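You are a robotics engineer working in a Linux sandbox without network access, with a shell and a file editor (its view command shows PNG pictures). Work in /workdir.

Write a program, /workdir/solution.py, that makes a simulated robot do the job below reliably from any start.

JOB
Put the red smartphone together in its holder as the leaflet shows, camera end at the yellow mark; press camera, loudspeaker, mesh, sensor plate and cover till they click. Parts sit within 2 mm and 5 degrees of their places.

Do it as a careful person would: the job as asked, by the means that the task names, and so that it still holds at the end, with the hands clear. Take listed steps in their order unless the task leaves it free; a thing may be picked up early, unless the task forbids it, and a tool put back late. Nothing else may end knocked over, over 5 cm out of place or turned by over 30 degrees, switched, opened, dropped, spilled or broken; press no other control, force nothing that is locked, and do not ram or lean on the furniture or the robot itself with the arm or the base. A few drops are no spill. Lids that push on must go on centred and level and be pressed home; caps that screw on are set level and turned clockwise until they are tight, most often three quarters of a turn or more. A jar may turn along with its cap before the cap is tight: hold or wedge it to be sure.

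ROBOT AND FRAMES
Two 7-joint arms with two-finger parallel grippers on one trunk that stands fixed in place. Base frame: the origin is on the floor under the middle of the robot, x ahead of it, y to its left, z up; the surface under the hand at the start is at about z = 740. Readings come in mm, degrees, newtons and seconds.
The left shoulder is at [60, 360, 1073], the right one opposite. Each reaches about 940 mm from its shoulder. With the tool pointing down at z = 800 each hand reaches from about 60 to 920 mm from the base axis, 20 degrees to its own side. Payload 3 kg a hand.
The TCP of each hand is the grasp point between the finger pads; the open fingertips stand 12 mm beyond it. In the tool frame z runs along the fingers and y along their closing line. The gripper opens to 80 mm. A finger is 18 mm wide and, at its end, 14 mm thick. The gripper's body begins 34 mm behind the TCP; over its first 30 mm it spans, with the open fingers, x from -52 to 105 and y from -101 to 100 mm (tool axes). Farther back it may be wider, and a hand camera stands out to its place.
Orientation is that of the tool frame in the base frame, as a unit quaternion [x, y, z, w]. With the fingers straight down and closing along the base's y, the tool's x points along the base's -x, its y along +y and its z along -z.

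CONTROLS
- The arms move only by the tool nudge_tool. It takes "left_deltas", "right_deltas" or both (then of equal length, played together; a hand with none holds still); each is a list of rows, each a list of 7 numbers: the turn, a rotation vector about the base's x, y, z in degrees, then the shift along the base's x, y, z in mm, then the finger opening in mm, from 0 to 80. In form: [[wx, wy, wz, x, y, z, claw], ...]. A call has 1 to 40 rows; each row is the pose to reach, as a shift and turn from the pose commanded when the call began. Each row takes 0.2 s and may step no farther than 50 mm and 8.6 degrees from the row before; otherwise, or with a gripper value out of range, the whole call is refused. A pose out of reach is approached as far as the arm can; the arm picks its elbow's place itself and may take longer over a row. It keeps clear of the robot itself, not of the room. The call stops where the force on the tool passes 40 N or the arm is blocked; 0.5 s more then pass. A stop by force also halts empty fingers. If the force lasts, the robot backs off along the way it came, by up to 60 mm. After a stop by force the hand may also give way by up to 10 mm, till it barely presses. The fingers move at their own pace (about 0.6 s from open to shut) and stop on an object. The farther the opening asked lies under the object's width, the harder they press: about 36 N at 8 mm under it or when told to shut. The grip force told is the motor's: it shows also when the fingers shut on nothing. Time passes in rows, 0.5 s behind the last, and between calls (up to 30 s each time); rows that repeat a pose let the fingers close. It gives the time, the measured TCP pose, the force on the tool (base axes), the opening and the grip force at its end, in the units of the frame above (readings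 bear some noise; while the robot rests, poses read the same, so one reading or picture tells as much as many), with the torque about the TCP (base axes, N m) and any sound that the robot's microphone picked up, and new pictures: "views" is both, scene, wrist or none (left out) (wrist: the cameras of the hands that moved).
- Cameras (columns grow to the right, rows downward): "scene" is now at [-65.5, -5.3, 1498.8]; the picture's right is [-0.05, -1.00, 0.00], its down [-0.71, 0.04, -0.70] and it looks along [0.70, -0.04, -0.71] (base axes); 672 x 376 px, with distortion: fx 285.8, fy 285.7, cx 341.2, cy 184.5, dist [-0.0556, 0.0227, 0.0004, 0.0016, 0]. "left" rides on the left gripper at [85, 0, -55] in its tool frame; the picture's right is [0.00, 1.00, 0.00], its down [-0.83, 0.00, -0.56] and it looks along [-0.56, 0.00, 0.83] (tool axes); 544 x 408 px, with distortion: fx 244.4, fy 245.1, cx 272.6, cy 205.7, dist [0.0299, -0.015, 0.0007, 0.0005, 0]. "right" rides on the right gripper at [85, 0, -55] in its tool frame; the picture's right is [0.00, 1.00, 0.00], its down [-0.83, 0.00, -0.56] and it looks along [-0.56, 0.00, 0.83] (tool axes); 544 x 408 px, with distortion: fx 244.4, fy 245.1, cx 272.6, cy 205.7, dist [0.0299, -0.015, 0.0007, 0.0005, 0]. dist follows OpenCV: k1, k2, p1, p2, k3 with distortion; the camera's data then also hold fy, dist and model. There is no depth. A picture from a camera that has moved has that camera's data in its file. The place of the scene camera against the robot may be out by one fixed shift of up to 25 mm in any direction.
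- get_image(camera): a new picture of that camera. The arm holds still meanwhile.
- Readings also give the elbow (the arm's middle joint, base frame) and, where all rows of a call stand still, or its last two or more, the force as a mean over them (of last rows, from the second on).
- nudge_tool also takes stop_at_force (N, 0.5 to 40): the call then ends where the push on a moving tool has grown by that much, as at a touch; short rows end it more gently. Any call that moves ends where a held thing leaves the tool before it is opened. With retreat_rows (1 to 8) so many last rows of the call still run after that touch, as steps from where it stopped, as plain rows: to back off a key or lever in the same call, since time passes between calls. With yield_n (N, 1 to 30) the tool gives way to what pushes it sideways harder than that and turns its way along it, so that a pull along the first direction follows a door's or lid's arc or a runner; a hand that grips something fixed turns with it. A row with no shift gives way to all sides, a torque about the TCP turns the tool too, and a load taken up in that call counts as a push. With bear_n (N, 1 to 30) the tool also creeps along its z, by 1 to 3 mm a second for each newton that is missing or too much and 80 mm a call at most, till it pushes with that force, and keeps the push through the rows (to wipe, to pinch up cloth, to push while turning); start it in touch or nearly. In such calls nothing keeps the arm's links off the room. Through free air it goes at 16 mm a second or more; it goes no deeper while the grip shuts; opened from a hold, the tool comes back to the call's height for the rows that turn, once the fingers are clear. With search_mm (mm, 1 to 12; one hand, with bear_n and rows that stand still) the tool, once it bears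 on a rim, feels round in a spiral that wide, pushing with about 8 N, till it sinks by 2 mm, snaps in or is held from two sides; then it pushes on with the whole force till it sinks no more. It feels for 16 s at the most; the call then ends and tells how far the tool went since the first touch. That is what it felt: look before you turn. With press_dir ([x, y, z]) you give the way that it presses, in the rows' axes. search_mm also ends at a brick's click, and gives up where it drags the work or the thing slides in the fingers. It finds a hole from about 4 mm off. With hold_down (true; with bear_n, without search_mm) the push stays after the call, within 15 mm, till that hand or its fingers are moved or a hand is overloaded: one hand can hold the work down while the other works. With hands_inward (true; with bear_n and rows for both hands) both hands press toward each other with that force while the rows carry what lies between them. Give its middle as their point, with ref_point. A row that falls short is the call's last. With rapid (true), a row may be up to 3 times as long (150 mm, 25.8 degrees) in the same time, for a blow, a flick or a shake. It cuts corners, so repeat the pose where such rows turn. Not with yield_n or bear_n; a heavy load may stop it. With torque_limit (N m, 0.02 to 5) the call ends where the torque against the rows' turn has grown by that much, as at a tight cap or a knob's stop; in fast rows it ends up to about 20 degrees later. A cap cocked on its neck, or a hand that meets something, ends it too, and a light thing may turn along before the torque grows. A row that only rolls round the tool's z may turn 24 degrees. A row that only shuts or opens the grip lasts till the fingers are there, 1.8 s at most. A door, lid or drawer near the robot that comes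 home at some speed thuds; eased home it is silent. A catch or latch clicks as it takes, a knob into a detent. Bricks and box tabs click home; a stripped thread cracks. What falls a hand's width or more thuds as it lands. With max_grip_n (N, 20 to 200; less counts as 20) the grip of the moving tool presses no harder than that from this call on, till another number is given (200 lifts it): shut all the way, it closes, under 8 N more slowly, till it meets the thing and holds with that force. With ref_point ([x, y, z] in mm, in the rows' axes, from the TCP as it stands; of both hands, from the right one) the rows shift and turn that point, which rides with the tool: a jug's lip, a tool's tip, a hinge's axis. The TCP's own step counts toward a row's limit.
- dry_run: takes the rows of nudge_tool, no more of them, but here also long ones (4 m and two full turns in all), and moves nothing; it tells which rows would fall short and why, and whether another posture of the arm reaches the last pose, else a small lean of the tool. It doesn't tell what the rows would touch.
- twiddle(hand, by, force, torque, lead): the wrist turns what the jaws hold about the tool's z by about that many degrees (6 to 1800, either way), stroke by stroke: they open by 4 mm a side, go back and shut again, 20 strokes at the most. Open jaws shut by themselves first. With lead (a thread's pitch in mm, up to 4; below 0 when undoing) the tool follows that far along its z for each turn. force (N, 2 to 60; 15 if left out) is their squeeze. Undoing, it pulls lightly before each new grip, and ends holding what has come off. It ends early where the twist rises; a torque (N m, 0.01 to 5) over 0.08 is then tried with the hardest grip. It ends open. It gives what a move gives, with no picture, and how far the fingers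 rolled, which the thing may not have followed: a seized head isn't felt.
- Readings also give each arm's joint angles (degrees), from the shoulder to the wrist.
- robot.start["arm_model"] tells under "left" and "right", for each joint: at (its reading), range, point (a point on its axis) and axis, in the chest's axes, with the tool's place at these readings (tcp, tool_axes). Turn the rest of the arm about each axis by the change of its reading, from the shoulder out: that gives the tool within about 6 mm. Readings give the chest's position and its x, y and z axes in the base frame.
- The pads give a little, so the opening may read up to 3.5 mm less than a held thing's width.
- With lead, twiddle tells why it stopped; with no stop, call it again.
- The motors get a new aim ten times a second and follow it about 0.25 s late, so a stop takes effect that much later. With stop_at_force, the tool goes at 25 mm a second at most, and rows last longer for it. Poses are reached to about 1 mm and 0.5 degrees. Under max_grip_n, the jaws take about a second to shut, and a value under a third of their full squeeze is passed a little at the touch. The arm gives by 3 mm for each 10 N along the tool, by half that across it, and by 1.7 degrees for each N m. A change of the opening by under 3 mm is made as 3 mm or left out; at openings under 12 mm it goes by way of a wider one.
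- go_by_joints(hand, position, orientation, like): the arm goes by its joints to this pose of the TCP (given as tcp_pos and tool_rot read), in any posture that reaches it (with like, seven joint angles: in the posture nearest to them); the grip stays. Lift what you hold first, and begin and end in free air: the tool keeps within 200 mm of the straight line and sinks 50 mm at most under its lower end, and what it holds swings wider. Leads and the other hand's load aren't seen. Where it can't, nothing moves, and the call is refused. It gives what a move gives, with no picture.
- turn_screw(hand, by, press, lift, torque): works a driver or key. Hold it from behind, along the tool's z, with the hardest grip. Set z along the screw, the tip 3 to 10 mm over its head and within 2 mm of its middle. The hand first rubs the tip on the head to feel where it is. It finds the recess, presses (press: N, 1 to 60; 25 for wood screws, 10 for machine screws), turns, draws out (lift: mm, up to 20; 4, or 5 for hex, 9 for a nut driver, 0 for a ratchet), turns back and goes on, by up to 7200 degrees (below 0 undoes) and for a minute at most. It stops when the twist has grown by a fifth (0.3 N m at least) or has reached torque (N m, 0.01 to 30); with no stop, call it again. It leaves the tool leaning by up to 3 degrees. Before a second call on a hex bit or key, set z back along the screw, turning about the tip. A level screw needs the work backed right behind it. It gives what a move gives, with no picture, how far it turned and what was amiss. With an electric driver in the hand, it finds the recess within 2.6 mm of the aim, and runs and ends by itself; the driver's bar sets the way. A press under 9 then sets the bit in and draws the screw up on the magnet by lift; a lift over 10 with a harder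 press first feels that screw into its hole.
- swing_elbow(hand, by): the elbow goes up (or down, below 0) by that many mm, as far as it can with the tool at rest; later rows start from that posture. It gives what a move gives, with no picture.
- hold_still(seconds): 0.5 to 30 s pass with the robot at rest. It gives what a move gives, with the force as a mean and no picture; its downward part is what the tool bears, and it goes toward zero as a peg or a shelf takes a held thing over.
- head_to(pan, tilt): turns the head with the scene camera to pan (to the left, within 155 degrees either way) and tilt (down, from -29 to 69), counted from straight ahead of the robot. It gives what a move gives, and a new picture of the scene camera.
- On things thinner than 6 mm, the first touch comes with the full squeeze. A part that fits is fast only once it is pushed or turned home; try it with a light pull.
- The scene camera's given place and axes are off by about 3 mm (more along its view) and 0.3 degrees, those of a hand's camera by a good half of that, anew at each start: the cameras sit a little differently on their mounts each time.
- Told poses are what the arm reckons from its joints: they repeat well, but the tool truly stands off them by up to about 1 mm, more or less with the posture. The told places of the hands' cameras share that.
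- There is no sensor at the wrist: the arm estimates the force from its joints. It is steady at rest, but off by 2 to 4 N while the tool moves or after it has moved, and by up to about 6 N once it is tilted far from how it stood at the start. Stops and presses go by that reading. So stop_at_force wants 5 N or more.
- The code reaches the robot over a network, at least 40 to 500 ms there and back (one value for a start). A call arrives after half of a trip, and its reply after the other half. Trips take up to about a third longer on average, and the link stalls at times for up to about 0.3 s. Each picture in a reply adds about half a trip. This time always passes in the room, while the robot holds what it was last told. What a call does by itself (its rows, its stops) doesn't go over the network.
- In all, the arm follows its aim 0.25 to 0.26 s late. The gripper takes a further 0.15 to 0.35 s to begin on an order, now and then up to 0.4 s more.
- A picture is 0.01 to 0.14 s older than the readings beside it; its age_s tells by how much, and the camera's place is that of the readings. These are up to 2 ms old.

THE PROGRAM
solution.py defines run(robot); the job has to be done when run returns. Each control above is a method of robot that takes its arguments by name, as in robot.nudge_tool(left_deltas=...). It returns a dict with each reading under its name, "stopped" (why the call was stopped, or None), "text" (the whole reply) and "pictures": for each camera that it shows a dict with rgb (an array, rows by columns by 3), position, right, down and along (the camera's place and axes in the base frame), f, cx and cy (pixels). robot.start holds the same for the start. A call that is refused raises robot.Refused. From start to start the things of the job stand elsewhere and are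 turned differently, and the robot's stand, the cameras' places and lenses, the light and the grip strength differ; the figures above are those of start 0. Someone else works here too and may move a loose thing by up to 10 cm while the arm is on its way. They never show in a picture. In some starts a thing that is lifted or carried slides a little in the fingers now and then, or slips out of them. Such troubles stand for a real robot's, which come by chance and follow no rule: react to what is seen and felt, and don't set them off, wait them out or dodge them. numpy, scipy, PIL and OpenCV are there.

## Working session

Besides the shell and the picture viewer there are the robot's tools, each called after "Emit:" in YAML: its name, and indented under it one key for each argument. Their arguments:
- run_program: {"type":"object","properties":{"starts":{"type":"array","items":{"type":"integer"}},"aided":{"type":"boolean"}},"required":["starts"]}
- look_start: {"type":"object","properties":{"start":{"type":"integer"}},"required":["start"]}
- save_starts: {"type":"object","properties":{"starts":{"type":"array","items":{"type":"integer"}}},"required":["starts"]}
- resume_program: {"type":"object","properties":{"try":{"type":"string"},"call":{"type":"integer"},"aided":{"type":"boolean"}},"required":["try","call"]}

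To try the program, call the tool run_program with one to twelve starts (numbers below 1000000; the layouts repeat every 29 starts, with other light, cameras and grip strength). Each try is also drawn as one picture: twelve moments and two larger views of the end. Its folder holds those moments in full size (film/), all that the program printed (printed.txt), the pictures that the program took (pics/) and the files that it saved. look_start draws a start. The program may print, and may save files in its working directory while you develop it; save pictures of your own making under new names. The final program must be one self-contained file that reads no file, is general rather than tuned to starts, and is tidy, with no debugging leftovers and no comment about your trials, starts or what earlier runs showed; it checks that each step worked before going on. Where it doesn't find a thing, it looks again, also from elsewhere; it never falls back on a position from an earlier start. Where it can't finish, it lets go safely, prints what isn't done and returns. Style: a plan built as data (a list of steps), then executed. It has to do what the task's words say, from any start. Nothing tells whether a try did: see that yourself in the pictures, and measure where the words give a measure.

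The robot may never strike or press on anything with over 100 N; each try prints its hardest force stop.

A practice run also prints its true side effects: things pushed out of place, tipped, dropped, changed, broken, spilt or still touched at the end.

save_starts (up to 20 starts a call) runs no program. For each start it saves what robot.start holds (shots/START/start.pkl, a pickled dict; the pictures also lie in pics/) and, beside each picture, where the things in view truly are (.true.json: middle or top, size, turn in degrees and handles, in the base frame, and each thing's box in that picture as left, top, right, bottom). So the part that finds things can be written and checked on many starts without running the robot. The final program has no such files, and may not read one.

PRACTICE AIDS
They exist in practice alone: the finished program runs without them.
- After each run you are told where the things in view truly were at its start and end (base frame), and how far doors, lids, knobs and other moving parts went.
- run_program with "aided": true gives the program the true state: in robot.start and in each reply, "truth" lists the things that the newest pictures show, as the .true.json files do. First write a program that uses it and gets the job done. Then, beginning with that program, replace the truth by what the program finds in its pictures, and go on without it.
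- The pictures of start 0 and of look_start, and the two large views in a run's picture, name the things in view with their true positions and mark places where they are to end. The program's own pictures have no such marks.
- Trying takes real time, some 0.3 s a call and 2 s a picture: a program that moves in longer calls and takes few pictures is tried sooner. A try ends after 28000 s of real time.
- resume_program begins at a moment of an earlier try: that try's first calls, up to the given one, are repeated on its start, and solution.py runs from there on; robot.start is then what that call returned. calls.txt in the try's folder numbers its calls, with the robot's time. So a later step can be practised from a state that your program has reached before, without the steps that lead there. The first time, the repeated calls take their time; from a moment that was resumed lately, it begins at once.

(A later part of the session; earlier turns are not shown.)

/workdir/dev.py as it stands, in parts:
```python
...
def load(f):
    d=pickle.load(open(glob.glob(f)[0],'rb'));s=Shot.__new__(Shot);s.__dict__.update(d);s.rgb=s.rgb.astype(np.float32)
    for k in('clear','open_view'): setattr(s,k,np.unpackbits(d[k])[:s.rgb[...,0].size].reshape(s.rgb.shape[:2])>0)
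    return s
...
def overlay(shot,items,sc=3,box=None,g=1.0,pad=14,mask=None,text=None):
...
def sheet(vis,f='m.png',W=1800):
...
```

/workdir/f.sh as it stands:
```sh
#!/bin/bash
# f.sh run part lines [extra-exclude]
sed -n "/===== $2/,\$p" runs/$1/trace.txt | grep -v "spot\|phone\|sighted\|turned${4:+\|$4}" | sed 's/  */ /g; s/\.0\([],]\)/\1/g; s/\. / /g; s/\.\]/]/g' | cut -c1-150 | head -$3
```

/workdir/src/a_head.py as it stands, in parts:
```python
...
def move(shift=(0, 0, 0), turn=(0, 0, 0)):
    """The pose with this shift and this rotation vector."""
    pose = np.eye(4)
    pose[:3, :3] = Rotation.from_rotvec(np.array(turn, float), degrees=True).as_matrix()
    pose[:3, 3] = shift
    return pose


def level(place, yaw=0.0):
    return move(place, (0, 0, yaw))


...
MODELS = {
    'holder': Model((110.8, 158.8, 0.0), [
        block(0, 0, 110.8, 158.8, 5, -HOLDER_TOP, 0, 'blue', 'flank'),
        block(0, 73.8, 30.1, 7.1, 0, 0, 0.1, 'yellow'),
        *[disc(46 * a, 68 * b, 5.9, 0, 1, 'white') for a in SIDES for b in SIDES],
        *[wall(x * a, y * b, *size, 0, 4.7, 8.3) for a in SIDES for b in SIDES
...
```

Emit:
run_program:
  starts: [31,57,41,51,40,49,34,44]
  aided: true

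```text
start 31: the program ran to its end; ended at 640 s after 271 calls; force stops 0; side effects: none; picture: runs/027_start31/film.png
truly, at the start (base frame, mm): compact phone frame middle [715.0, 166.0, 752.0], turned -83.0 degrees; earpiece middle [680.0, -224.0, 752.0], turned -85.0 degrees; vibration motor middle [630.0, -226.0, 752.0], turned -91.0 degrees; charging port board middle [732.0, -222.0, 752.0], turned -91.0 degrees; small main board middle [838.0, -217.0, 752.0], turned -86.0 degrees; compact battery middle [819.0, -136.0, 753.0], turned -90.0 degrees; twin camera middle [745.0, -139.0, 753.0], turned -92.0 degrees; loudspeaker middle [689.0, -141.0, 752.0], turned -85.0 degrees; slotted speaker mesh middle [633.0, -144.0, 751.0], turned -88.0 degrees; fingerprint sensor plate middle [784.0, -219.0, 750.0], turned -90.0 degrees; compact back cover middle [873.0, 94.0, 745.0], turned 12.0 degrees; new small screen middle [640.0, -370.0, 752.0], turned -90.0 degrees; parts mat middle [718.0, 123.0, 745.0], turned -85.0 degrees; parts mat middle [728.0, -370.0, 745.0], turned -90.0 degrees; keypad middle [712.0, -505.0, 762.0], turned -90.0 degrees; front cover middle [738.0, -505.0, 760.0], turned -90.0 degrees
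truly, at the end (base frame, mm): compact phone frame middle [748.0, -30.0, 754.0], turned -90.0 degrees; compact back cover middle [748.0, -30.0, 759.0], turned -90.0 degrees; new small screen middle [640.0, -370.0, 752.0], turned -90.0 degrees; keypad middle [712.0, -505.0, 762.0], turned -90.0 degrees; front cover middle [738.0, -505.0, 760.0], turned -90.0 degrees; parts mat middle [728.0, -370.0, 745.0], turned -90.0 degrees; cracked small screen middle [764.0, -505.0, 760.0], turned -90.0 degrees; red scrap tray middle [738.0, -635.0, 751.0], turned -90.0 degrees; parts mat middle [731.0, -182.0, 745.0], turned -88.0 degrees
port board: the fingers did not get down beside it; trying again
calls 271 real 497

start 57: the program ran to its end; ended at 715 s after 312 calls; force stops 0; side effects: none; picture: runs/027_start57/film.png
truly, at the start (base frame, mm): compact phone frame middle [526.0, 131.0, 752.0], turned -50.0 degrees; earpiece middle [759.0, -178.0, 752.0], turned -45.0 degrees; vibration motor middle [722.0, -211.0, 752.0], turned -51.0 degrees; charging port board middle [797.0, -143.0, 752.0], turned -51.0 degrees; small main board middle [876.0, -72.0, 752.0], turned -46.0 degrees; compact battery middle [809.0, -22.0, 753.0], turned -50.0 degrees; twin camera middle [754.0, -71.0, 753.0], turned -52.0 degrees; loudspeaker middle [713.0, -109.0, 752.0], turned -45.0 degrees; slotted speaker mesh middle [671.0, -147.0, 751.0], turned -48.0 degrees; fingerprint sensor plate middle [836.0, -108.0, 750.0], turned -50.0 degrees; compact back cover middle [531.0, -8.0, 747.0], turned 123.0 degrees; parts mat middle [553.0, 97.0, 745.0], turned -52.0 degrees; parts mat middle [770.0, -113.0, 745.0], turned -48.0 degrees; new small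 screen middle [856.0, -304.0, 752.0], turned -45.0 degrees
truly, at the end (base frame, mm): compact phone frame middle [691.0, 13.0, 754.0], turned -45.0 degrees; small main board middle [713.0, 35.0, 757.0], turned -45.0 degrees; compact battery middle [684.0, 5.0, 758.0], turned -45.0 degrees; twin camera middle [718.0, 59.0, 759.0], turned -45.0 degrees; loudspeaker middle [665.0, -32.0, 758.0], turned -45.0 degrees; compact back cover middle [691.0, 13.0, 759.0], turned -45.0 degrees; parts mat middle [553.0, 97.0, 745.0], turned -52.0 degrees; new small screen middle [856.0, -304.0, 752.0], turned -45.0 degrees
frame: the left arm stopped in row 10 (left hand): the held thing left the tool; trying again
motor: the fingers did not get down beside it; trying again
motor: the fingers did not get down beside it; trying again
calls 312 real 595

start 41: the program ran to its end; ended at 618 s after 261 calls; force stops 0; side effects: none; picture: runs/027_start41/film.png
truly, at the start (base frame, mm): compact phone frame middle [697.0, 183.0, 752.0], turned -94.0 degrees; earpiece middle [660.0, -238.0, 752.0], turned -80.0 degrees; vibration motor middle [611.0, -244.0, 752.0], turned -86.0 degrees; charging port board middle [712.0, -231.0, 752.0], turned -86.0 degrees; small main board middle [817.0, -218.0, 752.0], turned -81.0 degrees; compact battery middle [791.0, -139.0, 753.0], turned -85.0 degrees; twin camera middle [717.0, -148.0, 753.0], turned -87.0 degrees; loudspeaker middle [662.0, -155.0, 752.0], turned -80.0 degrees; slotted speaker mesh middle [606.0, -162.0, 751.0], turned -83.0 degrees; fingerprint sensor plate middle [763.0, -225.0, 750.0], turned -85.0 degrees; compact back cover middle [864.0, 83.0, 745.0], turned -37.0 degrees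; parts mat middle [693.0, 139.0, 745.0], turned -96.0 degrees; new small screen middle [640.0, -370.0, 752.0], turned -90.0 degrees; parts mat middle [707.0, -192.0, 745.0], turned -83.0 degrees; parts mat middle [728.0, -370.0, 745.0], turned -90.0 degrees
truly, at the end (base frame, mm): compact phone frame middle [748.0, -30.0, 754.0], turned -90.0 degrees; compact back cover middle [748.0, -30.0, 759.0], turned -90.0 degrees; new small screen middle [640.0, -370.0, 752.0], turned -90.0 degrees; keypad middle [712.0, -505.0, 762.0], turned -90.0 degrees; parts mat middle [728.0, -370.0, 745.0], turned -90.0 degrees; front cover middle [738.0, -505.0, 760.0], turned -90.0 degrees; cracked small screen middle [764.0, -505.0, 760.0], turned -90.0 degrees; red scrap tray middle [738.0, -635.0, 751.0], turned -90.0 degrees; parts mat middle [707.0, -191.0, 745.0], turned -83.0 degrees; parts mat middle [694.0, 139.0, 745.0], turned -96.0 degrees
calls 261 real 531

start 51: the program ran to its end; ended at 753 s after 305 calls; force stops 0; side effects: none; picture: runs/027_start51/film.png
truly, at the start (base frame, mm): compact phone frame middle [710.0, 184.0, 752.0], turned -81.0 degrees; earpiece middle [694.0, -239.0, 752.0], turned -89.0 degrees; vibration motor middle [644.0, -237.0, 752.0], turned -95.0 degrees; charging port board middle [746.0, -241.0, 752.0], turned -95.0 degrees; small main board middle [852.0, -244.0, 752.0], turned -90.0 degrees; compact battery middle [839.0, -162.0, 753.0], turned -94.0 degrees; twin camera middle [765.0, -159.0, 753.0], turned -96.0 degrees; loudspeaker middle [709.0, -157.0, 752.0], turned -89.0 degrees; slotted speaker mesh middle [653.0, -155.0, 751.0], turned -92.0 degrees; fingerprint sensor plate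 middle [798.0, -242.0, 750.0], turned -94.0 degrees; compact back cover middle [793.0, 62.0, 747.0], turned -84.0 degrees; parts mat middle [715.0, 140.0, 745.0], turned -83.0 degrees; new small screen middle [640.0, -370.0, 752.0], turned -90.0 degrees
truly, at the end (base frame, mm): compact phone frame middle [748.0, -30.0, 754.0], turned -90.0 degrees; compact back cover middle [748.0, -30.0, 759.0], turned -90.0 degrees; new small screen middle [640.0, -370.0, 752.0], turned -90.0 degrees; keypad middle [712.0, -505.0, 762.0], turned -90.0 degrees; parts mat middle [728.0, -370.0, 745.0], turned -90.0 degrees; front cover middle [738.0, -505.0, 760.0], turned -90.0 degrees; cracked small screen middle [764.0, -505.0, 760.0], turned -90.0 degrees; red scrap tray middle [738.0, -635.0, 751.0], turned -90.0 degrees; parts mat middle [747.0, -201.0, 745.0], turned -92.0 degrees; parts mat middle [715.0, 140.0, 745.0], turned -83.0 degrees
sensor plate: the right arm stopped in row 11 (right hand): the held thing left the tool; trying again
sensor plate: the right arm stopped in row 9 (right hand): the held thing left the tool; trying again
calls 305 real 585

start 40: the program ran to its end; ended at 792 s after 310 calls; force stops 0; side effects: none; picture: runs/027_start40/film.png
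truly, at the start (base frame, mm): compact phone frame middle [753.0, 190.0, 752.0], turned -87.0 degrees; earpiece middle [671.0, -213.0, 752.0], turned -92.0 degrees; vibration motor middle [621.0, -208.0, 752.0], turned -98.0 degrees; charging port board middle [723.0, -218.0, 752.0], turned -98.0 degrees; small main board middle [828.0, -228.0, 752.0], turned -93.0 degrees; compact battery middle [820.0, -145.0, 753.0], turned -97.0 degrees; twin camera middle [746.0, -138.0, 753.0], turned -99.0 degrees; loudspeaker middle [690.0, -133.0, 752.0], turned -92.0 degrees; slotted speaker mesh middle [635.0, -127.0, 751.0], turned -95.0 degrees; fingerprint sensor plate middle [774.0, -223.0, 750.0], turned -97.0 degrees; compact back cover middle [884.0, 60.0, 746.0], turned 81.0 degrees; parts mat middle [753.0, 146.0, 745.0], turned -89.0 degrees; new small screen middle [640.0, -370.0, 752.0], turned -90.0 degrees; parts mat middle [726.0, -178.0, 745.0], turned -95.0 degrees; parts mat middle [728.0, -370.0, 745.0], turned -90.0 degrees; keypad middle [712.0, -505.0, 762.0], turned -90.0 degrees
truly, at the end (base frame, mm): compact phone frame middle [748.0, -30.0, 754.0], turned -90.0 degrees; compact back cover middle [748.0, -30.0, 759.0], turned -90.0 degrees; new small screen middle [640.0, -370.0, 752.0], turned -90.0 degrees; keypad middle [712.0, -505.0, 762.0], turned -90.0 degrees; front cover middle [738.0, -505.0, 760.0], turned -90.0 degrees; parts mat middle [728.0, -370.0, 745.0], turned -90.0 degrees; cracked small screen middle [764.0, -505.0, 760.0], turned -90.0 degrees; red scrap tray middle [738.0, -635.0, 751.0], turned -90.0 degrees; parts mat middle [726.0, -178.0, 745.0], turned -95.0 degrees
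loudspeaker: the right arm stopped in row 7 (right hand): the held thing left the tool; trying again
loudspeaker: the fingers did not get down beside it; trying again
port board: the fingers did not get down beside it; trying again
calls 310 real 598

start 49: the program ran to its end; ended at 572 s after 255 calls; force stops 0; side effects: none; picture: runs/027_start49/film.png
truly, at the start (base frame, mm): compact phone frame middle [794.0, 274.0, 752.0], turned -104.0 degrees; earpiece middle [703.0, -141.0, 752.0], turned -85.0 degrees; vibration motor middle [653.0, -143.0, 752.0], turned -91.0 degrees; charging port board middle [755.0, -140.0, 752.0], turned -91.0 degrees; small main board middle [860.0, -136.0, 752.0], turned -86.0 degrees; compact battery middle [842.0, -55.0, 753.0], turned -90.0 degrees; twin camera middle [768.0, -57.0, 753.0], turned -92.0 degrees; loudspeaker middle [712.0, -59.0, 752.0], turned -85.0 degrees; slotted speaker mesh middle [656.0, -61.0, 751.0], turned -88.0 degrees; fingerprint sensor plate middle [807.0, -138.0, 750.0], turned -90.0 degrees; compact back cover middle [830.0, 161.0, 748.0], turned 92.0 degrees; parts mat middle [781.0, 231.0, 745.0], turned -106.0 degrees; new small screen middle [640.0, -270.0, 752.0], turned -90.0 degrees; parts mat middle [728.0, -270.0, 745.0], turned -90.0 degrees; keypad middle [712.0, -405.0, 762.0], turned -90.0 degrees; front cover middle [738.0, -405.0, 760.0], turned -90.0 degrees
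truly, at the end (base frame, mm): compact phone frame middle [748.0, 70.0, 754.0], turned -90.0 degrees; compact back cover middle [748.0, 70.0, 759.0], turned -90.0 degrees; keypad middle [712.0, -405.0, 762.0], turned -90.0 degrees; new small screen middle [640.0, -270.0, 752.0], turned -90.0 degrees; front cover middle [738.0, -405.0, 760.0], turned -90.0 degrees; cracked small screen middle [764.0, -405.0, 760.0], turned -90.0 degrees; red scrap tray middle [738.0, -535.0, 751.0], turned -90.0 degrees; parts mat middle [728.0, -270.0, 745.0], turned -90.0 degrees; parts mat middle [781.0, 231.0, 745.0], turned -106.0 degrees
frame: the left arm stopped in row 3 (left hand): the held thing left the tool; trying again
calls 255 real 466

start 34: the program ran to its end; ended at 607 s after 236 calls; force stops 0; side effects: none; picture: runs/027_start34/film.png
truly, at the start (base frame, mm): compact phone frame middle [705.0, 225.0, 752.0], turned -102.0 degrees; earpiece middle [654.0, -187.0, 752.0], turned -91.0 degrees; vibration motor middle [604.0, -184.0, 752.0], turned -97.0 degrees; charging port board middle [706.0, -190.0, 752.0], turned -97.0 degrees; small main board middle [811.0, -197.0, 752.0], turned -92.0 degrees; compact battery middle [801.0, -114.0, 753.0], turned -96.0 degrees; twin camera middle [727.0, -109.0, 753.0], turned -98.0 degrees; loudspeaker middle [671.0, -106.0, 752.0], turned -91.0 degrees; slotted speaker mesh middle [615.0, -102.0, 751.0], turned -94.0 degrees; fingerprint sensor plate middle [758.0, -193.0, 750.0], turned -96.0 degrees; compact back cover middle [616.0, 129.0, 747.0], turned -174.0 degrees; new small screen middle [640.0, -320.0, 752.0], turned -90.0 degrees; parts mat middle [728.0, -320.0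, 745.0], turned -90.0 degrees; parts mat middle [708.0, -150.0, 745.0], turned -94.0 degrees; keypad middle [712.0, -455.0, 762.0], turned -90.0 degrees; parts mat middle [694.0, 182.0, 745.0], turned -104.0 degrees
truly, at the end (base frame, mm): compact phone frame middle [748.0, 20.0, 754.0], turned -90.0 degrees; earpiece middle [799.0, 13.0, 758.0], turned -91.0 degrees; vibration motor middle [800.0, -1.0, 758.0], turned -90.0 degrees; charging port board middle [698.0, 33.0, 757.0], turned -90.0 degrees; compact battery middle [738.0, 20.0, 758.0], turned -90.0 degrees; twin camera middle [800.0, 33.0, 759.0], turned -90.0 degrees; loudspeaker middle [698.0, 6.0, 758.0], turned -90.0 degrees; slotted speaker mesh middle [694.0, 6.0, 761.0], turned -89.0 degrees; fingerprint sensor plate middle [779.0, 19.0, 760.0], turned -90.0 degrees; compact back cover middle [748.0, 20.0, 759.0], turned -90.0 degrees; new small screen middle [640.0, -320.0, 752.0], turned -90.0 degrees; keypad middle [712.0, -455.0, 762.0], turned -90.0 degrees; front cover middle [738.0, -455.0, 760.0], turned -90.0 degrees; cracked small screen middle [764.0, -455.0, 760.0], turned -90.0 degrees; parts mat middle [728.0, -320.0, 745.0], turned -90.0 degrees; red scrap tray middle [738.0, -585.0, 751.0], turned -90.0 degrees
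calls 236 real 462

start 44: the program ran to its end; ended at 751 s after 320 calls; force stops 0; side effects: none; picture: runs/027_start44/film.png
truly, at the start (base frame, mm): compact phone frame middle [728.0, 289.0, 752.0], turned -88.0 degrees; earpiece middle [686.0, -123.0, 752.0], turned -90.0 degrees; vibration motor middle [636.0, -120.0, 752.0], turned -96.0 degrees; charging port board middle [738.0, -126.0, 752.0], turned -96.0 degrees; small main board middle [844.0, -131.0, 752.0], turned -91.0 degrees; compact battery middle [833.0, -49.0, 753.0], turned -95.0 degrees; twin camera middle [759.0, -45.0, 753.0], turned -97.0 degrees; loudspeaker middle [703.0, -41.0, 752.0], turned -90.0 degrees; slotted speaker mesh middle [647.0, -38.0, 751.0], turned -93.0 degrees; fingerprint sensor plate middle [790.0, -128.0, 750.0], turned -95.0 degrees; compact back cover middle [602.0, 128.0, 745.0], turned -13.0 degrees; parts mat middle [728.0, 245.0, 745.0], turned -90.0 degrees; new small screen middle [640.0, -270.0, 752.0], turned -90.0 degrees; parts mat middle [728.0, -270.0, 745.0], turned -90.0 degrees; parts mat middle [740.0, -86.0, 745.0], turned -93.0 degrees; keypad middle [712.0, -405.0, 762.0], turned -90.0 degrees
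truly, at the end (base frame, mm): compact phone frame middle [748.0, 70.0, 754.0], turned -90.0 degrees; compact back cover middle [748.0, 70.0, 759.0], turned -90.0 degrees; keypad middle [712.0, -405.0, 762.0], turned -90.0 degrees; new small screen middle [640.0, -270.0, 752.0], turned -90.0 degrees; front cover middle [738.0, -405.0, 760.0], turned -90.0 degrees; cracked small screen middle [764.0, -405.0, 760.0], turned -90.0 degrees; red scrap tray middle [738.0, -535.0, 751.0], turned -90.0 degrees; parts mat middle [728.0, -270.0, 745.0], turned -90.0 degrees; parts mat middle [728.0, 245.0, 745.0], turned -90.0 degrees
frame: the left arm stopped in row 7 (left hand): the held thing left the tool; trying again
frame: the left arm stopped in row 3 (left hand): the held thing left the tool; trying again
calls 320 real 607
```

```bash
cd /workdir && cat > g.sh <<'EOF'
#!/bin/bash
# g.sh run before after : context round each trouble
grep -v "spot\|phone\|sighted\|turned\|lead\|above\|change" runs/$1/trace.txt | sed 's/  */ /g; s/\.0\([],]\)/\1/g; s/\. / /g; s/\.\]/]/g' | cut -c1-130 | grep -B${2:-5} -A${3:-3} "trying again"
EOF
chmod +x g.sh; for r in 57 49 44; do echo "== $r"; ./g.sh 027_start$r 5 3; done
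```

```text
== 57
#22 at grip left [-0 -0 0.4 0 0 90 ] 0 72 0 True [-0.44 0.33 0.02 0.11 -0.04 0.01]
#23 gap 57.1
#23 [s016] ([526, 131, 753], -50, 0, [750, 755])
#23 true-held [ 0.66 -0.03 0.08] tilt 0 exp 0.1
#23 held [-0.04 0 0.23 -0.41 -0 0 ] 0.67
!! frame: the left arm stopped in row 10 (left hand): the held thing left the tool; trying again
#29 [s017] ([637, 53, 755], -47, 0, [752, 758])
#30 [s018] ([637, 53, 755], -47, 0, [752, 758])
#31 [s019] ([637, 53, 755], -47, 0, [752, 758])
--
#242 [s095] ([742, 34, 758], -43, 0, [755, 760])
#243 [s096] ([742, 34, 758], -43, 0, [755, 760])
#243 both 0 [741.44 34.65 755.45 -1.81 0.33 -43.76] 0.61 lift [0.03 0.2 ]
#243 SITS? [-0.32 -0.49 1 -1.82 0.31 1.35] proud 1.23
#245 at grip right [1.8 0 2.8 0 0 0 ] 0 18 7 False [-0.25 -1.18 -3.56 0.04 -0.2 0.03]
!! motor: the fingers did not get down beside it; trying again
#250 [s097] ([743, 34, 758], -44, 0, [755, 760])
#251 [s098] ([743, 34, 758], -44, 0, [755, 760])
#251 both 0 [741.64 34.61 755.18 -1.42 2.2 -43.8 ] 0.74 lift [0.2 0.16]
#251 SITS? [-0.28 -0.35 0.95 -1.44 2.18 1.42] proud 1.31
#253 at grip right [ 1.8 0 2.8 0 0 180 ] 0 18 7 False [ 0.26 1.12 -4.15 0.14 -0.24 0.24]
!! motor: the fingers did not get down beside it; trying again
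#258 [s099] ([742, 34, 758], -44, 0, [755, 760])
#259 [s100] ([742, 34, 758], -44, 0, [755, 760])
#259 both 0 [741.64 34.72 754.87 -0.12 -0.86 -44.68] 0.7 lift [0.08 0.01]
== 49
#21 at grip left [ 0 0 0.4 0 0 90 ] 0 72 0 True [-0.44 -0.31 0.17 -0.1 -0.13 -0.03]
#22 gap 57.3
#22 [s016] ([794, 274, 753], -104, 0, [750, 755])
#22 true-held [ 0.25 0.13 -0.27] tilt 0 exp 0.1
#22 held [ 0 0 0.03 0.01 -0 -0 ] 0.68
!! frame: the left arm stopped in row 3 (left hand): the held thing left the tool; trying again
#28 [s017] ([794, 274, 752], -104, 0, [750, 755])
#29 [s018] ([794, 274, 752], -104, 0, [750, 755])
#29 both 0 [ 793.31 273.88 750.63 -0.11 -0.14 -103.8 ] 0.77 lift [0.07 0.12]
== 44
#22 at grip left [-0 0 0.4 0 0 90 ] 0 72 0 True [-0.17 0.01 0.04 0 0 0.17]
#23 gap 57.2
#23 [s016] ([728, 289, 753], -88, 0, [750, 755])
#23 true-held [ 0.26 -0.3 0.26] tilt 0 exp 0.0
#23 held [ 0.05 0 0.47 0 -0 -0 ] 0.68
!! frame: the left arm stopped in row 7 (left hand): the held thing left the tool; trying again
#29 [s017] ([732, 249, 749], -88, 8, [743, 756])
#30 [s018] ([732, 249, 749], -88, 8, [743, 756])
#31 [s019] ([732, 249, 749], -88, 8, [743, 756])
--
#49 [s029] ([721, 251, 750], -88, 8, [743, 756])
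#50 [s030] ([721, 251, 750], -88, 8, [743, 756])
#50 both 0 [720.83 251.62 747.43 0.28 7.78 -87.63] 0.76 lift [3.92 0.3 ]
#52 at grip left [ 0 -48 4.1 0 25 -90 ] 0 72 None True [ 0.3 -0.28 0.02 -0.15 0.04 0.44]
#53 gap 55.3
!! frame: the left arm stopped in row 3 (left hand): the held thing left the tool; trying again
#59 [s031] ([727, 244, 750], -76, 6, [743, 757])
#60 [s032] ([727, 244, 750], -76, 6, [743, 757])
#60 both 0 [727.26 244.17 747.75 1.39 5.57 -75.44] 0.79 lift [2.81 1.5 ]
```

```bash
cd /workdir && for r in 31 51 40; do echo "== $r"; ./g.sh 027_start$r 5 3; done
```

```text
== 31
#214 [s088] ([699, -17, 757], -90, 0, [755, 760])
#215 [s089] ([699, -17, 757], -90, 0, [755, 760])
#215 both 0 [699.04 -16.69 755.53 0.02 0.49 -89.06] 0.68 lift [0.11 0 ]
#215 SITS? [-1.09 0.11 -1.37 0.02 0.49 0.92] proud -1.26
#217 at grip right [ 6 0 1.8 0 0 180 ] 0 23 0 False [-0.39 0.98 -3.77 0.41 0.08 -0.19]
!! port board: the fingers did not get down beside it; trying again
#222 [s090] ([699, -16, 757], -90, 0, [755, 760])
#223 [s091] ([699, -16, 757], -90, 0, [755, 760])
#223 both 0 [698.53 -16.45 755.37 2.2 -1.04 -88.85] 0.64 lift [0.22 0.35]
== 51
#180 at grip right [ 0 0 -0.8 0 0 90 ] 0 65 0 True [-0.07 0.16 -0.04 0.22 0.12 -0.28]
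#181 gap 50.7
#181 [s072] ([798, -243, 751], -94, 1, [748, 753])
#181 true-held [ 0.17 -0.25 0.42] tilt 1 exp 0.2
#181 held [-0.03 -0 0.47 0.05 0 0 ] 0.72
!! sensor plate: the right arm stopped in row 11 (right hand): the held thing left the tool; trying again
#187 [s073] ([815, -99, 750], -93, 10, [743, 757])
#189 [s074] ([815, -99, 750], -93, 10, [743, 757])
#190 [s075] ([815, -99, 750], -93, 10, [743, 757])
--
#205 at grip right [ 0 -0 -0.8 0 0 90 ] 0 65 0 True [ 0.22 0.05 -0.19 0.11 -0 -0.07]
#206 gap 50.7
#206 [s078] ([621, -29, 742], -90, 0, [740, 745])
#206 true-held [-0.52 -0.48 -0.64] tilt 0 exp 0.1
#206 held [-0.05 -0 0.37 -0.91 -0 0 ] 0.71
!! sensor plate: the right arm stopped in row 9 (right hand): the held thing left the tool; trying again
#212 [s079] ([715, -30, 760], -87, 8, [755, 765])
#213 [s080] ([715, -30, 760], -87, 8, [755, 765])
#214 [s081] ([715, -30, 760], -87, 8, [755, 765])
== 40
#94 at grip right [ -6.7 0 1.8 0 0 180 ] 0 32 0 True [-0.39 0.23 0.03 -0.09 0.4 0.12]
#95 gap 17.3
#95 [s044] ([691, -133, 754], -92, 12, [749, 758])
#95 true-held [-0.58 -0.07 1.56] tilt 12 exp 0.1
#95 held [ 0.02 -0.54 2.33 0 0.12 -0 ] 0.72
!! loudspeaker: the right arm stopped in row 7 (right hand): the held thing left the tool; trying again
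#101 [s045] ([706, -74, 754], -116, 0, [752, 757])
#102 [s046] ([706, -74, 754], -116, 0, [752, 757])
#103 [s047] ([706, -74, 754], -116, 0, [752, 757])
--
#140 [s063] ([698, -44, 759], -90, 0, [756, 761])
#141 [s064] ([698, -44, 759], -90, 0, [756, 761])
#141 both 0 [697.74 -46.35 755.16 -1.11 -2.52 -90.39] 0.51 lift [0.53 0.18]
#141 SITS? [ 1.07 -0.67 0.28 -1.12 -2.52 -0.45] proud 0.98
#143 at grip left [-6.7 0 1.8 0 0 0 ] 0 23 0 False [-0.05 0.23 -3.24 0.16 0 0.24]
!! loudspeaker: the fingers did not get down beside it; trying again
#148 [s065] ([698, -44, 759], -90, 0, [756, 761])
#149 [s066] ([698, -44, 759], -90, 0, [756, 761])
#149 both 0 [698.27 -43.71 756.48 1.36 0.05 -89.88] 0.77 lift [0.01 0.22]
--
#257 [s106] ([698, -16, 757], -90, 0, [755, 760])
#258 [s107] ([698, -16, 757], -90, 0, [755, 760])
#258 both 0 [697.91 -15.09 754.93 -0.5 1.38 -89.16] 0.77 lift [0.3 0.08]
#258 SITS? [-2.35 -0.34 -1.3 -0.51 1.38 0.53] proud -0.93
#260 at grip right [ 6 0 1.8 0 0 180 ] 0 23 0 False [-0.48 1.1 -4.46 0.32 -0 0.52]
!! port board: the fingers did not get down beside it; trying again
#265 [s108] ([699, -16, 757], -90, 0, [755, 760])
#266 [s109] ([699, -16, 757], -90, 0, [755, 760])
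#266 both 0 [698.15 -15.68 755.58 0.73 -0.21 -89.65] 0.5 lift [0.04 0.12]
```

```bash
cd /workdir && for r in 40 57 31; do echo "== $r"; awk '/=====/{p=$3 $4} /phone/{l=$0} /SITS/{print p, l, "|", $0}' runs/027_start$r/trace.txt | sed 's/  */ /g; s/real//; s/#[0-9]* //g; s/\. / /g' | cut -c1-150; done; grep -B2 "left the tool" runs/027_start49/log.txt runs/027_start57/log.txt runs/027_start51/log.txt -h | sed 's/  */ /g; s/[a-z]* joints allow[^|]*//' | cut -c1-250
```

```text
== 40
frame phone 0 [747.76 -30.14 751.97 0 0 -90.03] 0.15 | SITS? [-0.05 0.09 0.34 -0.19 -0.32 0.03] proud 0.71
camera phone 1 [748.77 -30.42 753 0 0 -89.65] 0.69 | SITS? [-0.25 0.79 1.11 2.49 0.38 0.02] proud 1.47
earpiece phone 1 [748.23 -30.62 752.67 0 0 -89.67] 0.83 | SITS? [-0.66 -0.01 -0.37 0.53 1.38 0.86] proud -0.17
motor phone 1 [747.69 -29.96 752.9 0 0 -89.76] 0.81 | SITS? [-0.04 -0.4 -0.39 -0.5 0.68 2.43] proud -0.27
loudspeaker phone 1 [747.99 -31.55 751.88 0 0 -89.96] 0.53 | SITS? [ 1.07 -0.67 0.28 -1.12 -2.52 -0.45] proud 0.98
loudspeaker phone 1 [747.87 -29.44 752.56 0 0 -89.63] 0.8 | SITS? [ 0.25 -0.09 0.92 1.36 0.05 -0.26] proud 1.15
mesh phone 1 [747.75 -29.99 752.19 0 0 -89.72] 0.8 | SITS? [-0.36 -0.42 0.81 1.54 -1.13 0.84] proud 1.09
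portboard phone 1 [748.32 -28.96 752.05 0 0 -89.97] 0.54 | SITS? [-0.94 -0.53 -0.42 -0.36 1.98 0.43] proud 0.06
mainboard phone 1 [747.55 -30.04 752.76 0 0 -90.3 ] 0.6 | SITS? [-0.19 0.81 -0.26 0.36 0.13 0.68] proud -0.14
sensorplate phone 1 [747.29 -29.81 752.7 0 0 -90.16] 0.63 | SITS? [-0.25 -0.46 1.06 0.19 0.4 0.23] proud 1.28
battery phone 1 [747.56 -29.64 752.65 0 0 -89.68] 0.41 | SITS? [-0.24 0.05 -0.15 0.46 0.1 0.06] proud 0.12
earpiece phone 1 [747.73 -30.15 752.4 0 0 -89.79] 0.52 | SITS? [-0.49 -0.3 0.36 0.72 1.29 0 ] proud 0.57
motor phone 1 [747.72 -30.19 751.73 0 0 -89.68] 0.46 | SITS? [-0.72 -0.07 -0.61 1.57 2.45 0.43] proud -0.21
portboard phone 1 [747.94 -30.57 753.23 0 0 -89.68] 0.06 | SITS? [-2.35 -0.34 -1.3 -0.51 1.38 0.53] proud -0.93
portboard phone 1 [747.72 -29.74 751.75 0 0 -89.97] 0.4 | SITS? [-0.69 0.04 0.83 0.73 -0.21 0.32] proud 0.99
battery phone 1 [747.99 -29.78 752.38 0 0 -90.21] 0.45 | SITS? [-0.42 0.47 -0.23 0.43 -0.24 -0 ] proud 0.08
cover phone 0 [747.85 -30.07 752.05 0 0 -90.06] 0.13 | SITS? [-0.07 -0.76 0.91 0.25 -0.04 -0.08] proud 1.21
== 57
frame phone 0 [691.27 12.22 752.27 0 0 -45.1 ] 0.14 | SITS? [-0.2 0.36 0.15 -0 -0.02 0.01] proud 0.16
camera phone 1 [691.43 12.92 751.73 0 0 -44.99] 0.78 | SITS? [-0 0.45 1.25 0.72 -0.89 -0.56] proud 1.51
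earpiece phone 1 [690.58 13.46 751.91 0 0 -44.99] 0.81 | SITS? [ 0.11 -0.08 0.58 0.35 -0.35 -0.09] proud 0.65
motor phone 1 [691.07 13.51 751.79 0 0 -44.96] 0.82 | SITS? [ 0.02 0.33 0.08 0.52 -0.75 0.63] proud 0.21
loudspeaker phone 1 [691.04 13.28 752.09 0 0 -44.84] 0.82 | SITS? [-0.11 0.52 1.13 2.99 0.57 -0.1 ] proud 1.72
mesh phone 1 [691.22 12.16 751.78 0 0 -44.97] 0.83 | SITS? [ 0.47 0.3 0.93 8.55 -0.2 0.2 ] proud 1.4
portboard phone 1 [691.09 12.34 751.88 0 0 -44.83] 0.79 | SITS? [ 0.42 0.04 -0.4 0.14 -0.96 0.37] proud -0.17
mainboard phone 1 [691.26 13.17 751.73 0 0 -44.88] 0.59 | SITS? [ 0.24 -0.16 0.44 -0.37 0.2 -0.95] proud 0.59
sensorplate phone 1 [691.28 12.98 751.85 0 0 -45.11] 0.6 | SITS? [-0.05 -0.52 1.1 0.37 0.88 0.26] proud 1.57
battery phone 1 [690.66 12.66 751.58 0 0 -45.02] 0.43 | SITS? [-0.2 -2.76 1.11 -1.3 -0 -0.12] proud 1.75
battery phone 1 [690.47 12.64 751.68 0 0 -45.18] 0.41 | SITS? [ 0.08 -0.02 0.19 0.46 -0.01 -0.06] proud 0.41
earpiece phone 1 [690.89 12.59 751.89 0 0 -45.03] 0.42 | SITS? [ 0.21 -0.34 0.2 0.16 -0.73 0.25] proud 0.3
motor phone 1 [690.5 12.38 751.45 0 0 -45.1 ] 0.53 | SITS? [-0.32 -0.49 1 -1.82 0.31 1.35] proud 1.23
motor phone 1 [690.54 12.34 751.23 0 0 -45.19] 0.52 | SITS? [-0.28 -0.35 0.95 -1.44 2.18 1.42] proud 1.31
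motor phone 1 [690.21 12.68 751.65 0 0 -45.22] 0.56 | SITS? [ 0.08 -0.27 0.22 -0.11 -0.86 0.54] proud 0.31
portboard phone 1 [690.41 12.52 751.29 0 0 -45.12] 0.51 | SITS? [ 0.62 -0.43 0.06 0.66 -0.66 -0.07] proud 0.31
battery phone 1 [690.82 12.86 751.64 0 0 -44.99] 0.4 | SITS? [ 0.12 -0.48 0.23 0.71 0.12 -0.08] proud 0.63
cover phone 0 [690.84 12.7 751.88 0 0 -45.02] 0.12 | SITS? [-0.03 -1.02 1.02 0.48 0.43 0.05] proud 1.76
cover phone 0 [690.86 12.88 751.82 0 0 -45.13] 0.12 | SITS? [-0.19 -0.55 1.05 0.5 0.4 -0.1 ] proud 1.79
== 31
frame phone 0 [747.72 -30 752.22 0 0 -89.75] 0.15 | SITS? [-0.11 0.34 0.4 -0.19 -0.04 -0.27] proud 0.63
camera phone 1 [748.34 -29.94 752.35 0 0 -89.63] 0.69 | SITS? [ 0.34 0.28 1.38 2 0.01 -1.14] proud 1.61
earpiece phone 1 [747.76 -30.36 752.29 0 0 -89.78] 0.78 | SITS? [-0.27 0.11 -0.04 0.42 1.55 -0.46] proud 0.16
motor phone 1 [747.83 -30.05 752.32 0 0 -89.77] 0.78 | SITS? [-0.08 0.38 -0.45 0.97 1.57 1.23] proud -0.2
loudspeaker phone 1 [748.1 -30.33 752.35 0 0 -89.52] 0.77 | SITS? [-0.27 -0.33 0.68 0.63 0.05 0.21] proud 0.79
mesh phone 1 [748.1 -30.51 752.71 0 0 -89.95] 0.82 | SITS? [-0.1 -0.12 1.11 -0.64 -1.36 0.75] proud 1.38
portboard phone 1 [748.31 -30.42 752.12 0 0 -89.68] 0.74 | SITS? [-0.29 -0.1 0.1 -0.45 0.34 0.75] proud 0.24
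mainboard phone 1 [748.22 -30.94 752.49 0 0 -89.95] 0.68 | SITS? [-0.03 -0.24 0.49 -0.76 -0.39 0.06] proud 0.79
sensorplate phone 1 [748.29 -30.88 752.41 0 0 -90.02] 0.64 | SITS? [ 0.05 -0.61 2.11 -1.04 -0.33 -0.46] proud 2.47
battery phone 1 [748.05 -30.84 752.16 0 0 -89.94] 0.4 | SITS? [-0.09 0.11 0.13 0.4 -0.18 0.01] proud 0.41
earpiece phone 1 [748.2 -31.05 751.93 0 0 -89.92] 0.43 | SITS? [-0.23 -0.27 0.31 0.75 1.72 -0.7 ] proud 0.57
motor phone 1 [748.23 -31 751.8 0 0 -89.93] 0.46 | SITS? [ 0.16 -0.52 0.5 -1.11 1.23 2.42] proud 0.74
portboard phone 1 [748.54 -31.16 753.89 0 0 -89.98] 0.13 | SITS? [-1.09 0.11 -1.37 0.02 0.49 0.92] proud -1.26
portboard phone 1 [747.92 -29.73 753.22 0 0 -89.88] 0.35 | SITS? [ 0 0.23 -0.85 2.21 -1.02 1.05] proud -0.27
battery phone 1 [748.01 -30.15 752.67 0 0 -89.96] 0.5 | SITS? [-0.31 0.5 -0.4 0.31 -0.12 0 ] proud -0.2
cover phone 0 [747.77 -29.95 752.24 0 0 -89.85] 0.14 | SITS? [ 0.38 -0.55 0.95 0.02 -0.02 -0.02] proud 0.98
#21 nudge_tool left t=58.1 real=81/0.8 (7, array([ -0. , 0. , -0. , 0.02, -0.07, -15.8 , 72. ])) {'stop_at_force': 12} at [794.2, 273.6, 763.1] F [0.7, -0.2, -0.6] w 72.0 0.0 
#22 nudge_tool left t=60.8 real=83/1.5 (5, array([-0., 0., -0., 0., 0., 0., 0.])) {'max_grip_n': 20, 'views': 'wrist'} at [794.2, 273.8, 763.1] F [0.8, -0.1, -0.7] w 57.3 16.7 
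#23 nudge_tool left t=62.4 real=84/0.7 (3, array([-0., 0., -0., 0., 0., 6., 0.])) {} at [794.2, 273.7, 768.8] F [-0.3, -0.4, -0.9] w 53.4 0.1 | stopped in row 3 (left hand): the held thing left the tool; the commanded pose is now the measured one
--
#23 nudge_tool left t=66.2 real=80/1.6 (5, array([0., 0., 0., 0., 0., 0., 0.])) {'max_grip_n': 20, 'views': 'wrist'} at [525.8, 130.9, 762.9] F [1.1, -1.7, 0.7] w 57.1 17.2 
#24 nudge_tool left t=67.9 real=82/0.9 (3, array([0., 0., 0., 0., 0., 6., 0.])) {} at [525.6, 130.8, 769.0] F [0.7, -0.1, -0.8] w 57.1 17.0 
#25 nudge_tool left t=70.8 real=83/1.7 (12, array([ 0.25, -0.27, 4.85, 165.3 , -117.31, 19.09, 0. ])) {'views': 'wrist'} at [667.3, 30.0, 788.0] F [0.0, -1.0, -0.5] w 36.4 0.1 | stopped in row 10 (left hand): the held thing left the tool; the command
--
#181 nudge_tool right t=409.3 real=291/1.6 (5, array([ 0., 0., -0., 0., 0., 0., 0.])) {'max_grip_n': 20, 'views': 'wrist'} at [797.9, -242.7, 761.5] F [-0.3, -0.3, -0.8] w 50.7 17.1 
#182 nudge_tool right t=410.9 real=292/0.6 (3, array([ 0., 0., -0., 0., 0., 6., 0.])) {} at [798.0, -242.7, 767.2] F [-0.2, -0.4, -1.1] w 50.7 17.6 
#183 nudge_tool right t=413.7 real=293/1.6 (13, array([ 4.57, -11.17, 4.41, 28.65, 209.46, 37.51, 0. ])) {'views': 'wrist'} at [820.6, -75.1, 801.1] F [-0.6, 0.4, -0.5] w 36.7 0.0 | stopped in row 11 (right hand): the held thing left the tool; the co
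--
#206 nudge_tool right t=479.6 real=332/1.4 (5, array([0., 0., 0., 0., 0., 0., 0.])) {'max_grip_n': 20, 'views': 'wrist'} at [621.3, -28.5, 753.7] F [0.1, -0.6, -0.8] w 50.7 17.0 
#207 nudge_tool right t=481.1 real=333/0.8 (3, array([0., 0., 0., 0., 0., 6., 0.])) {} at [621.4, -28.7, 758.6] F [-0.3, 0.2, -1.2] w 50.7 17.3 
#208 nudge_tool right t=483.9 real=335/1.7 (13, array([ 5.02, -11.81, -0.22, 204.36, -4.65, 46.74, 0. ])) {'views': 'wrist'} at [746.3, -31.7, 798.3] F [-0.8, -0.8, -0.8] w 31.2 0.0 | stopped in row 9 (right hand): the held thing left the tool; the c
```

```bash
cd /workdir && ./f.sh 027_start57 battery 22 "lead\|above"; echo; ./f.sh 027_start57 cover 40 "lead\|above"; echo; for r in runs/027*; do grep -h "true-held" $r/trace.txt | sed 's/.*\[//; s/\].*tilt/ /; s/exp//' | awk -v r=$r '{if ($1*$1>1.5||$2*$2>1.5||$3*$3>2.3||($4-$5)^2>10) print r, $0}'; done
```

```text
#211 ===== battery real 322
#212 [s081] ([809, -22, 753], -50, 0, [750, 756])
#213 [s082] ([809, -22, 753], -50, 0, [750, 756])
#213 both 0 [810.55 -19.49 749.14 -2.22 0.13 -49.81] 0.48 lift [0.06 1.08]
#215 at grip right [ -0 0 3.87 -0 -15 90 ] 0 65 0 True [ 0.32 -0.01 0.27 0.02 -0.43 0.19]
#216 gap 50.4
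#216 [s083] ([809, -22, 753], -50, 0, [750, 756])
#216 true-held [-2.56 -1 1.54] tilt 0 exp 2.2
#216 held [ 0.14 -0 0.53 0.79 0 -0 ] 0.38
#218 [s084] ([704, 25, 787], -45, 1, [783, 791])
#219 [s085] ([683, 4, 766], -45, 1, [763, 770])
#219 true-held [-2.17 -0.7 0.6 ] tilt 1 exp 0.5
#219 held [ 0.03 -0 -0.12 -0.07 0 0 ] 0.29
#223 placed None [ 0.12 0.05 2.29 -0.56 -0.05 0.09]
#226 [s086] ([682, 4, 759], -45, 2, [755, 763])
#227 [s087] ([682, 4, 759], -45, 2, [755, 763])
#227 both 0 [681.71 4 755.68 -1.3 -0 -45.15] 0.4 lift [0 0.64]
#227 SITS? [-0.2 -2.76 1.11 -1.3 -0 -0.12] proud 1.75
#229 at grip right [ 0 0 2.5 0 0 90 ] 0 56 0 True [-0.06 -0.01 -0.12 -0.03 -0.36 0.08]
#230 gap 50.4
#230 [s088] ([682, 4, 759], -45, 2, [755, 763])
#230 true-held [ 0.2 -0.22 0.52] tilt 2 exp 0.0

#263 ===== cover real 456
#264 [s105] ([531, -8, 747], 123, 2, [740, 754])
#265 [s106] ([531, -8, 747], 123, 2, [740, 754])
#265 both 0 [529.73 -7.81 741.1 -1.54 -2 123.03] 0.68 lift [1.01 1.66]
#267 at grip right [ 0 0 4.2 0 0 -90 ] 0 72 0 True [-0.16 0.16 0.18 -0.16 0.05 -0.13]
#268 gap 57.1
#268 [s107] ([530, -8, 747], 123, 2, [740, 754])
#268 true-held [0.37 0.01 0.9 ] tilt 2 exp 2.7
#268 held [ 0.06 -0 0.19 -0.02 -0 0 ] 0.51
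#271 [s108] ([690, 10, 779], -46, 0, [774, 784])
#272 [s109] ([692, 12, 771], -45, 0, [766, 776])
#272 true-held [0.17 1.1 0.93] tilt 0 exp 0.4
#272 held [ 0.01 -0 -0.03 0.16 0 0 ] 0.54
#275 placed None [ 0.22 -0.21 1.41 -0.15 -0.23 0.02]
#279 [s110] ([691, 13, 760], -45, 0, [755, 765])
#280 [s111] ([691, 13, 760], -45, 0, [755, 765])
#280 both 0 [690.21 12.39 754.49 0.48 0.43 -44.96] 0.68 lift [0.22 0.52]
#280 SITS? [-0.03 -1.02 1.02 0.48 0.43 0.05] proud 1.76
#282 at grip right [ 0 0 4.2 0 0 90 ] 0 63 0 True [ 0.09 -0.23 0.09 -0.04 -0.11 0.01]
#283 gap 57.1
#283 [s112] ([691, 13, 760], -45, 0, [755, 765])
#283 true-held [ 0.99 -0.36 0.41] tilt 0 exp 0.0
#283 held [ 0.04 0 -0.32 0.48 -0 0 ] 0.53
#284 aside [525.26 130.85 750.52 0 0 -49.86]
#290 [s113] ([526, 132, 748], -50, 0, [743, 753])
#291 [s114] ([526, 132, 748], -50, 0, [743, 753])
#291 both 0 [525.81 131.62 742.28 0.29 0.38 -49.56] 0.79 lift [0.19 0.31]
#293 at grip right [ 0 0 4.2 0 0 90 ] 0 72 0 True [-0.32 -0.17 0.18 -0.01 -0.36 0.05]
#294 gap 57.1
#294 [s115] ([527, 132, 748], -50, 0, [743, 753])
#294 true-held [ 1.15 -0.65 0.83] tilt 0 exp 0.0
#294 held [ 0.01 0 -0.1 0.33 -0 -0 ] 0.58
#296 [s116] ([693, 14, 779], -46, 0, [774, 785])
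#297 [s117] ([692, 13, 770], -45, 1, [765, 776])
#297 true-held [ 0.32 -1.06 0.62] tilt 1 exp 0.3
#297 held [ 0.01 0 -0.06 -0.01 -0 0 ] 0.54
#300 placed None [-0.02 0.08 0.9 -0.3 0.03 -0.19]
#303 [s118] ([692, 13, 760], -45, 0, [755, 765])
#304 [s119] ([692, 13, 760], -45, 0, [755, 765])
#304 both 0 [690.45 13.02 754.47 0.5 0.4 -45.22] 0.68 lift [0.2 0.54]

runs/027_start31  1.81 -0.4   0.92  3  0.0
runs/027_start31  1.29  0.56 -0.75  7  8.2
runs/027_start31  0.42 -0.06  1.54  2  0.1
runs/027_start31 -0.42  0.46  1.    4  0.1
runs/027_start31  0.77 -0.1   0.61  5  0.2
runs/027_start34  0.53 -0.12 -0.57  9  2.0
runs/027_start34  1.21  0.37 -0.95  7  0.2
runs/027_start40 -0.32 -0.72  1.65  3  0.1
runs/027_start40 -1.25  0.44 -0.66  7  7.0
runs/027_start40 -0.58 -0.07  1.56  12  0.1
runs/027_start40 -0.62 -0.27  1.73  0  0.1
runs/027_start40 -1.21  0.45  1.12  7  0.3
runs/027_start40  0.83  0.33 -1.99  2  0.3
runs/027_start41  0.06 -0.67  2.1   0  0.2
runs/027_start41 0.28 0.71 0.92  8  0.2
runs/027_start41 0.3  0.31 1.64  2  0.1
runs/027_start41  0.07 -0.24  1.18  8  0.0
runs/027_start41 -9.78 -0.68 -6.15  0  0.1
runs/027_start41 -9.79 -0.56 -5.82  1  0.2
runs/027_start41 14.1  -0.13  0.31  0  3.1
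runs/027_start44  0.45 -1.51 -0.14  7  5.6
runs/027_start44  0.98 -0.43 -0.36  0  6.3
runs/027_start44  0.49 -0.38 -0.64  6  0.2
runs/027_start44 -0.54 -0.25  1.98  0  0.2
runs/027_start44  0.32 -0.01  0.61  7  0.4
runs/027_start49 -0.18 -0.43 -1.66  0  8.0
runs/027_start49  0.06 -0.02 -0.77  8  0.2
runs/027_start49 -0.42  0.02 -0.61  4  0.3
runs/027_start49 0.19 0.22 0.09  8  0.2
runs/027_start49  0.84 -0.09  0.41  4  0.2
runs/027_start49  0.6   0.74 -2.01  1  0.2
runs/027_start49 -0.07 -1.71 -0.19  1  0.0
runs/027_start49  0.02 -1.24  0.7   1  0.0
runs/027_start49  1.62 -1.59 -0.52  1  0.2
runs/027_start49  1.27 -1.34 -0.    0  0.2
runs/027_start51 -0.97  0.2   1.94  4  0.1
runs/027_start51 -0.86  0.11  0.55  4  0.3
runs/027_start51 -0.63  0.68  0.92  6  0.0
runs/027_start51 -0.25  0.04  0.49  9  0.4
runs/027_start51 -1.25 -0.5   0.54  0  0.3
runs/027_start51 -0.26 -1.41  0.47  0  0.0
runs/027_start57  1.34 -0.2   1.45  2  0.3
runs/027_start57 1.31 0.4  0.4   7  7.1
runs/027_start57 1.21 0.38 1.23  4  0.1
runs/027_start57  0.7   0.76 -0.47  4  0.3
runs/027_start57  0.8  -0.13  1.07  4  0.2
runs/027_start57 -1.12  0.55  1.66  3  0.3
runs/027_start57  0.21 -0.69  1.89  1  0.3
runs/027_start57 -2.56 -1.    1.54  0  2.2
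runs/027_start57 -2.17 -0.7   0.6   1  0.5
```

```bash
cd /workdir && ./f.sh 027_start41 cover 42 "lead"; cat > t12.py <<'EOF'
from dev import *
m=MODELS['battery'];vis=[]
for run,ns,P in (('027_start57',(81,82),move((810.55,-19.49,749.14))@level((0,0,0),-49.81)@move(turn=(-2.22,0,0))),):
    for n in ns:
        s=load(f'runs/{run}/s{n:03d}_*');vis.append(overlay(s,[(m,P)],3));vis.append(overlay(s,[(m,level((809,-22,750),-50))],3))
sheet(vis)
EOF
python3 t12.py
```

```text
#207 ===== cover real 351
#210 [s092] ([864, 83, 745], -37, 0, [740, 750])
#210 above left 0 [863.43 82.97 739.88 0.21 -0.4 -36.59] 0.78
#211 [s093] ([864, 83, 745], -37, 0, [740, 750])
#211 above left 0 [863.26 82.92 739.64 -0.02 -0.19 -36.54] 0.79
#212 [s094] ([864, 83, 745], -37, 0, [740, 750])
#212 both 0 [863.3 82.96 739.67 0 -0.09 -36.53] 0.78 lift [0.05 0 ]
#215 at grip left [ 0 -19.2 7.23 0 35 -90 ] -20 80 0 True [-0.08 0.06 -0.13 0.09 0.08 -0.03]
#216 gap 57.4
#216 [s095] ([877, 85, 745], -56, 0, [740, 750])
#216 true-held [-9.78 -0.68 -6.15] tilt 0 exp 0.1
#216 held [-0.58 -0 -0.59 0.5 -0 -0 ] 0.07
#218 [s096] ([756, -30, 777], -89, 1, [771, 782])
#219 [s097] ([759, -30, 771], -89, 1, [765, 777])
#219 true-held [-9.79 -0.56 -5.82] tilt 1 exp 0.2
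#219 held [ 0.03 -0 0.56 0.27 0 0 ] 0.22
#222 placed None [ 0.27 -0.15 5.12 0.29 -0.11 0.1 ]
#227 [s098] ([759, -30, 765], -89, 0, [760, 770])
#227 above left 0 [744.43 -30.71 759.38 1.06 2.42 -89.33] 0.31
#228 [s099] ([759, -30, 765], -89, 0, [760, 770])
#228 both 0 [745.02 -30.68 759.39 1.07 2.91 -89.36] 0.25 lift [1.47 1.15]
#230 at grip left [ 0 -0 4.2 0 0 90 ] 0 72 0 True [-0.44 0.09 -0.03 -0.06 0.32 -0.09]
#231 gap 57.2
#231 [s100] ([759, -31, 765], -90, 0, [760, 770])
#231 true-held [14.1 -0.13 0.31] tilt 0 exp 3.1
#231 held [ 0.41 -0 -0.4 -0.57 0 -0 ] 0.15
#232 aside [696.87 182.89 750.53 0 0 -93.62]
#238 [s101] ([710, 182, 748], -94, 0, [743, 753])
#238 above left 0 [710.06 182.21 742.37 0.36 -0.16 -93.94] 0.75
#239 [s102] ([710, 182, 748], -94, 0, [743, 753])
#239 above left 0 [710.08 181.94 742.64 0.3 -0.27 -93.98] 0.78
#240 [s103] ([710, 182, 748], -94, 0, [743, 753])
#240 both 0 [710.03 181.97 742.61 0.36 -0.13 -93.99] 0.77 lift [0.07 0.39]
#242 at grip left [ 0 0 4.2 0 0 90 ] 0 72 0 True [-0.37 0.02 -0.19 -0.11 -0 0.25]
#243 gap 57.1
#243 [s104] ([710, 182, 748], -94, 0, [743, 753])
#243 true-held [-0.13 0.04 0.39] tilt 0 exp 0.1
#243 held [ 0.11 -0 0.14 0.34 -0 0 ] 0.6
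#245 [s105] ([750, -30, 778], -90, 0, [773, 784])
#246 [s106] ([749, -30, 770], -90, 0, [765, 775])
#246 true-held [0.76 0.53 0.35] tilt 0 exp 0.1
#246 held [ 0.01 0 -0.19 0.01 0 0 ] 0.58
```

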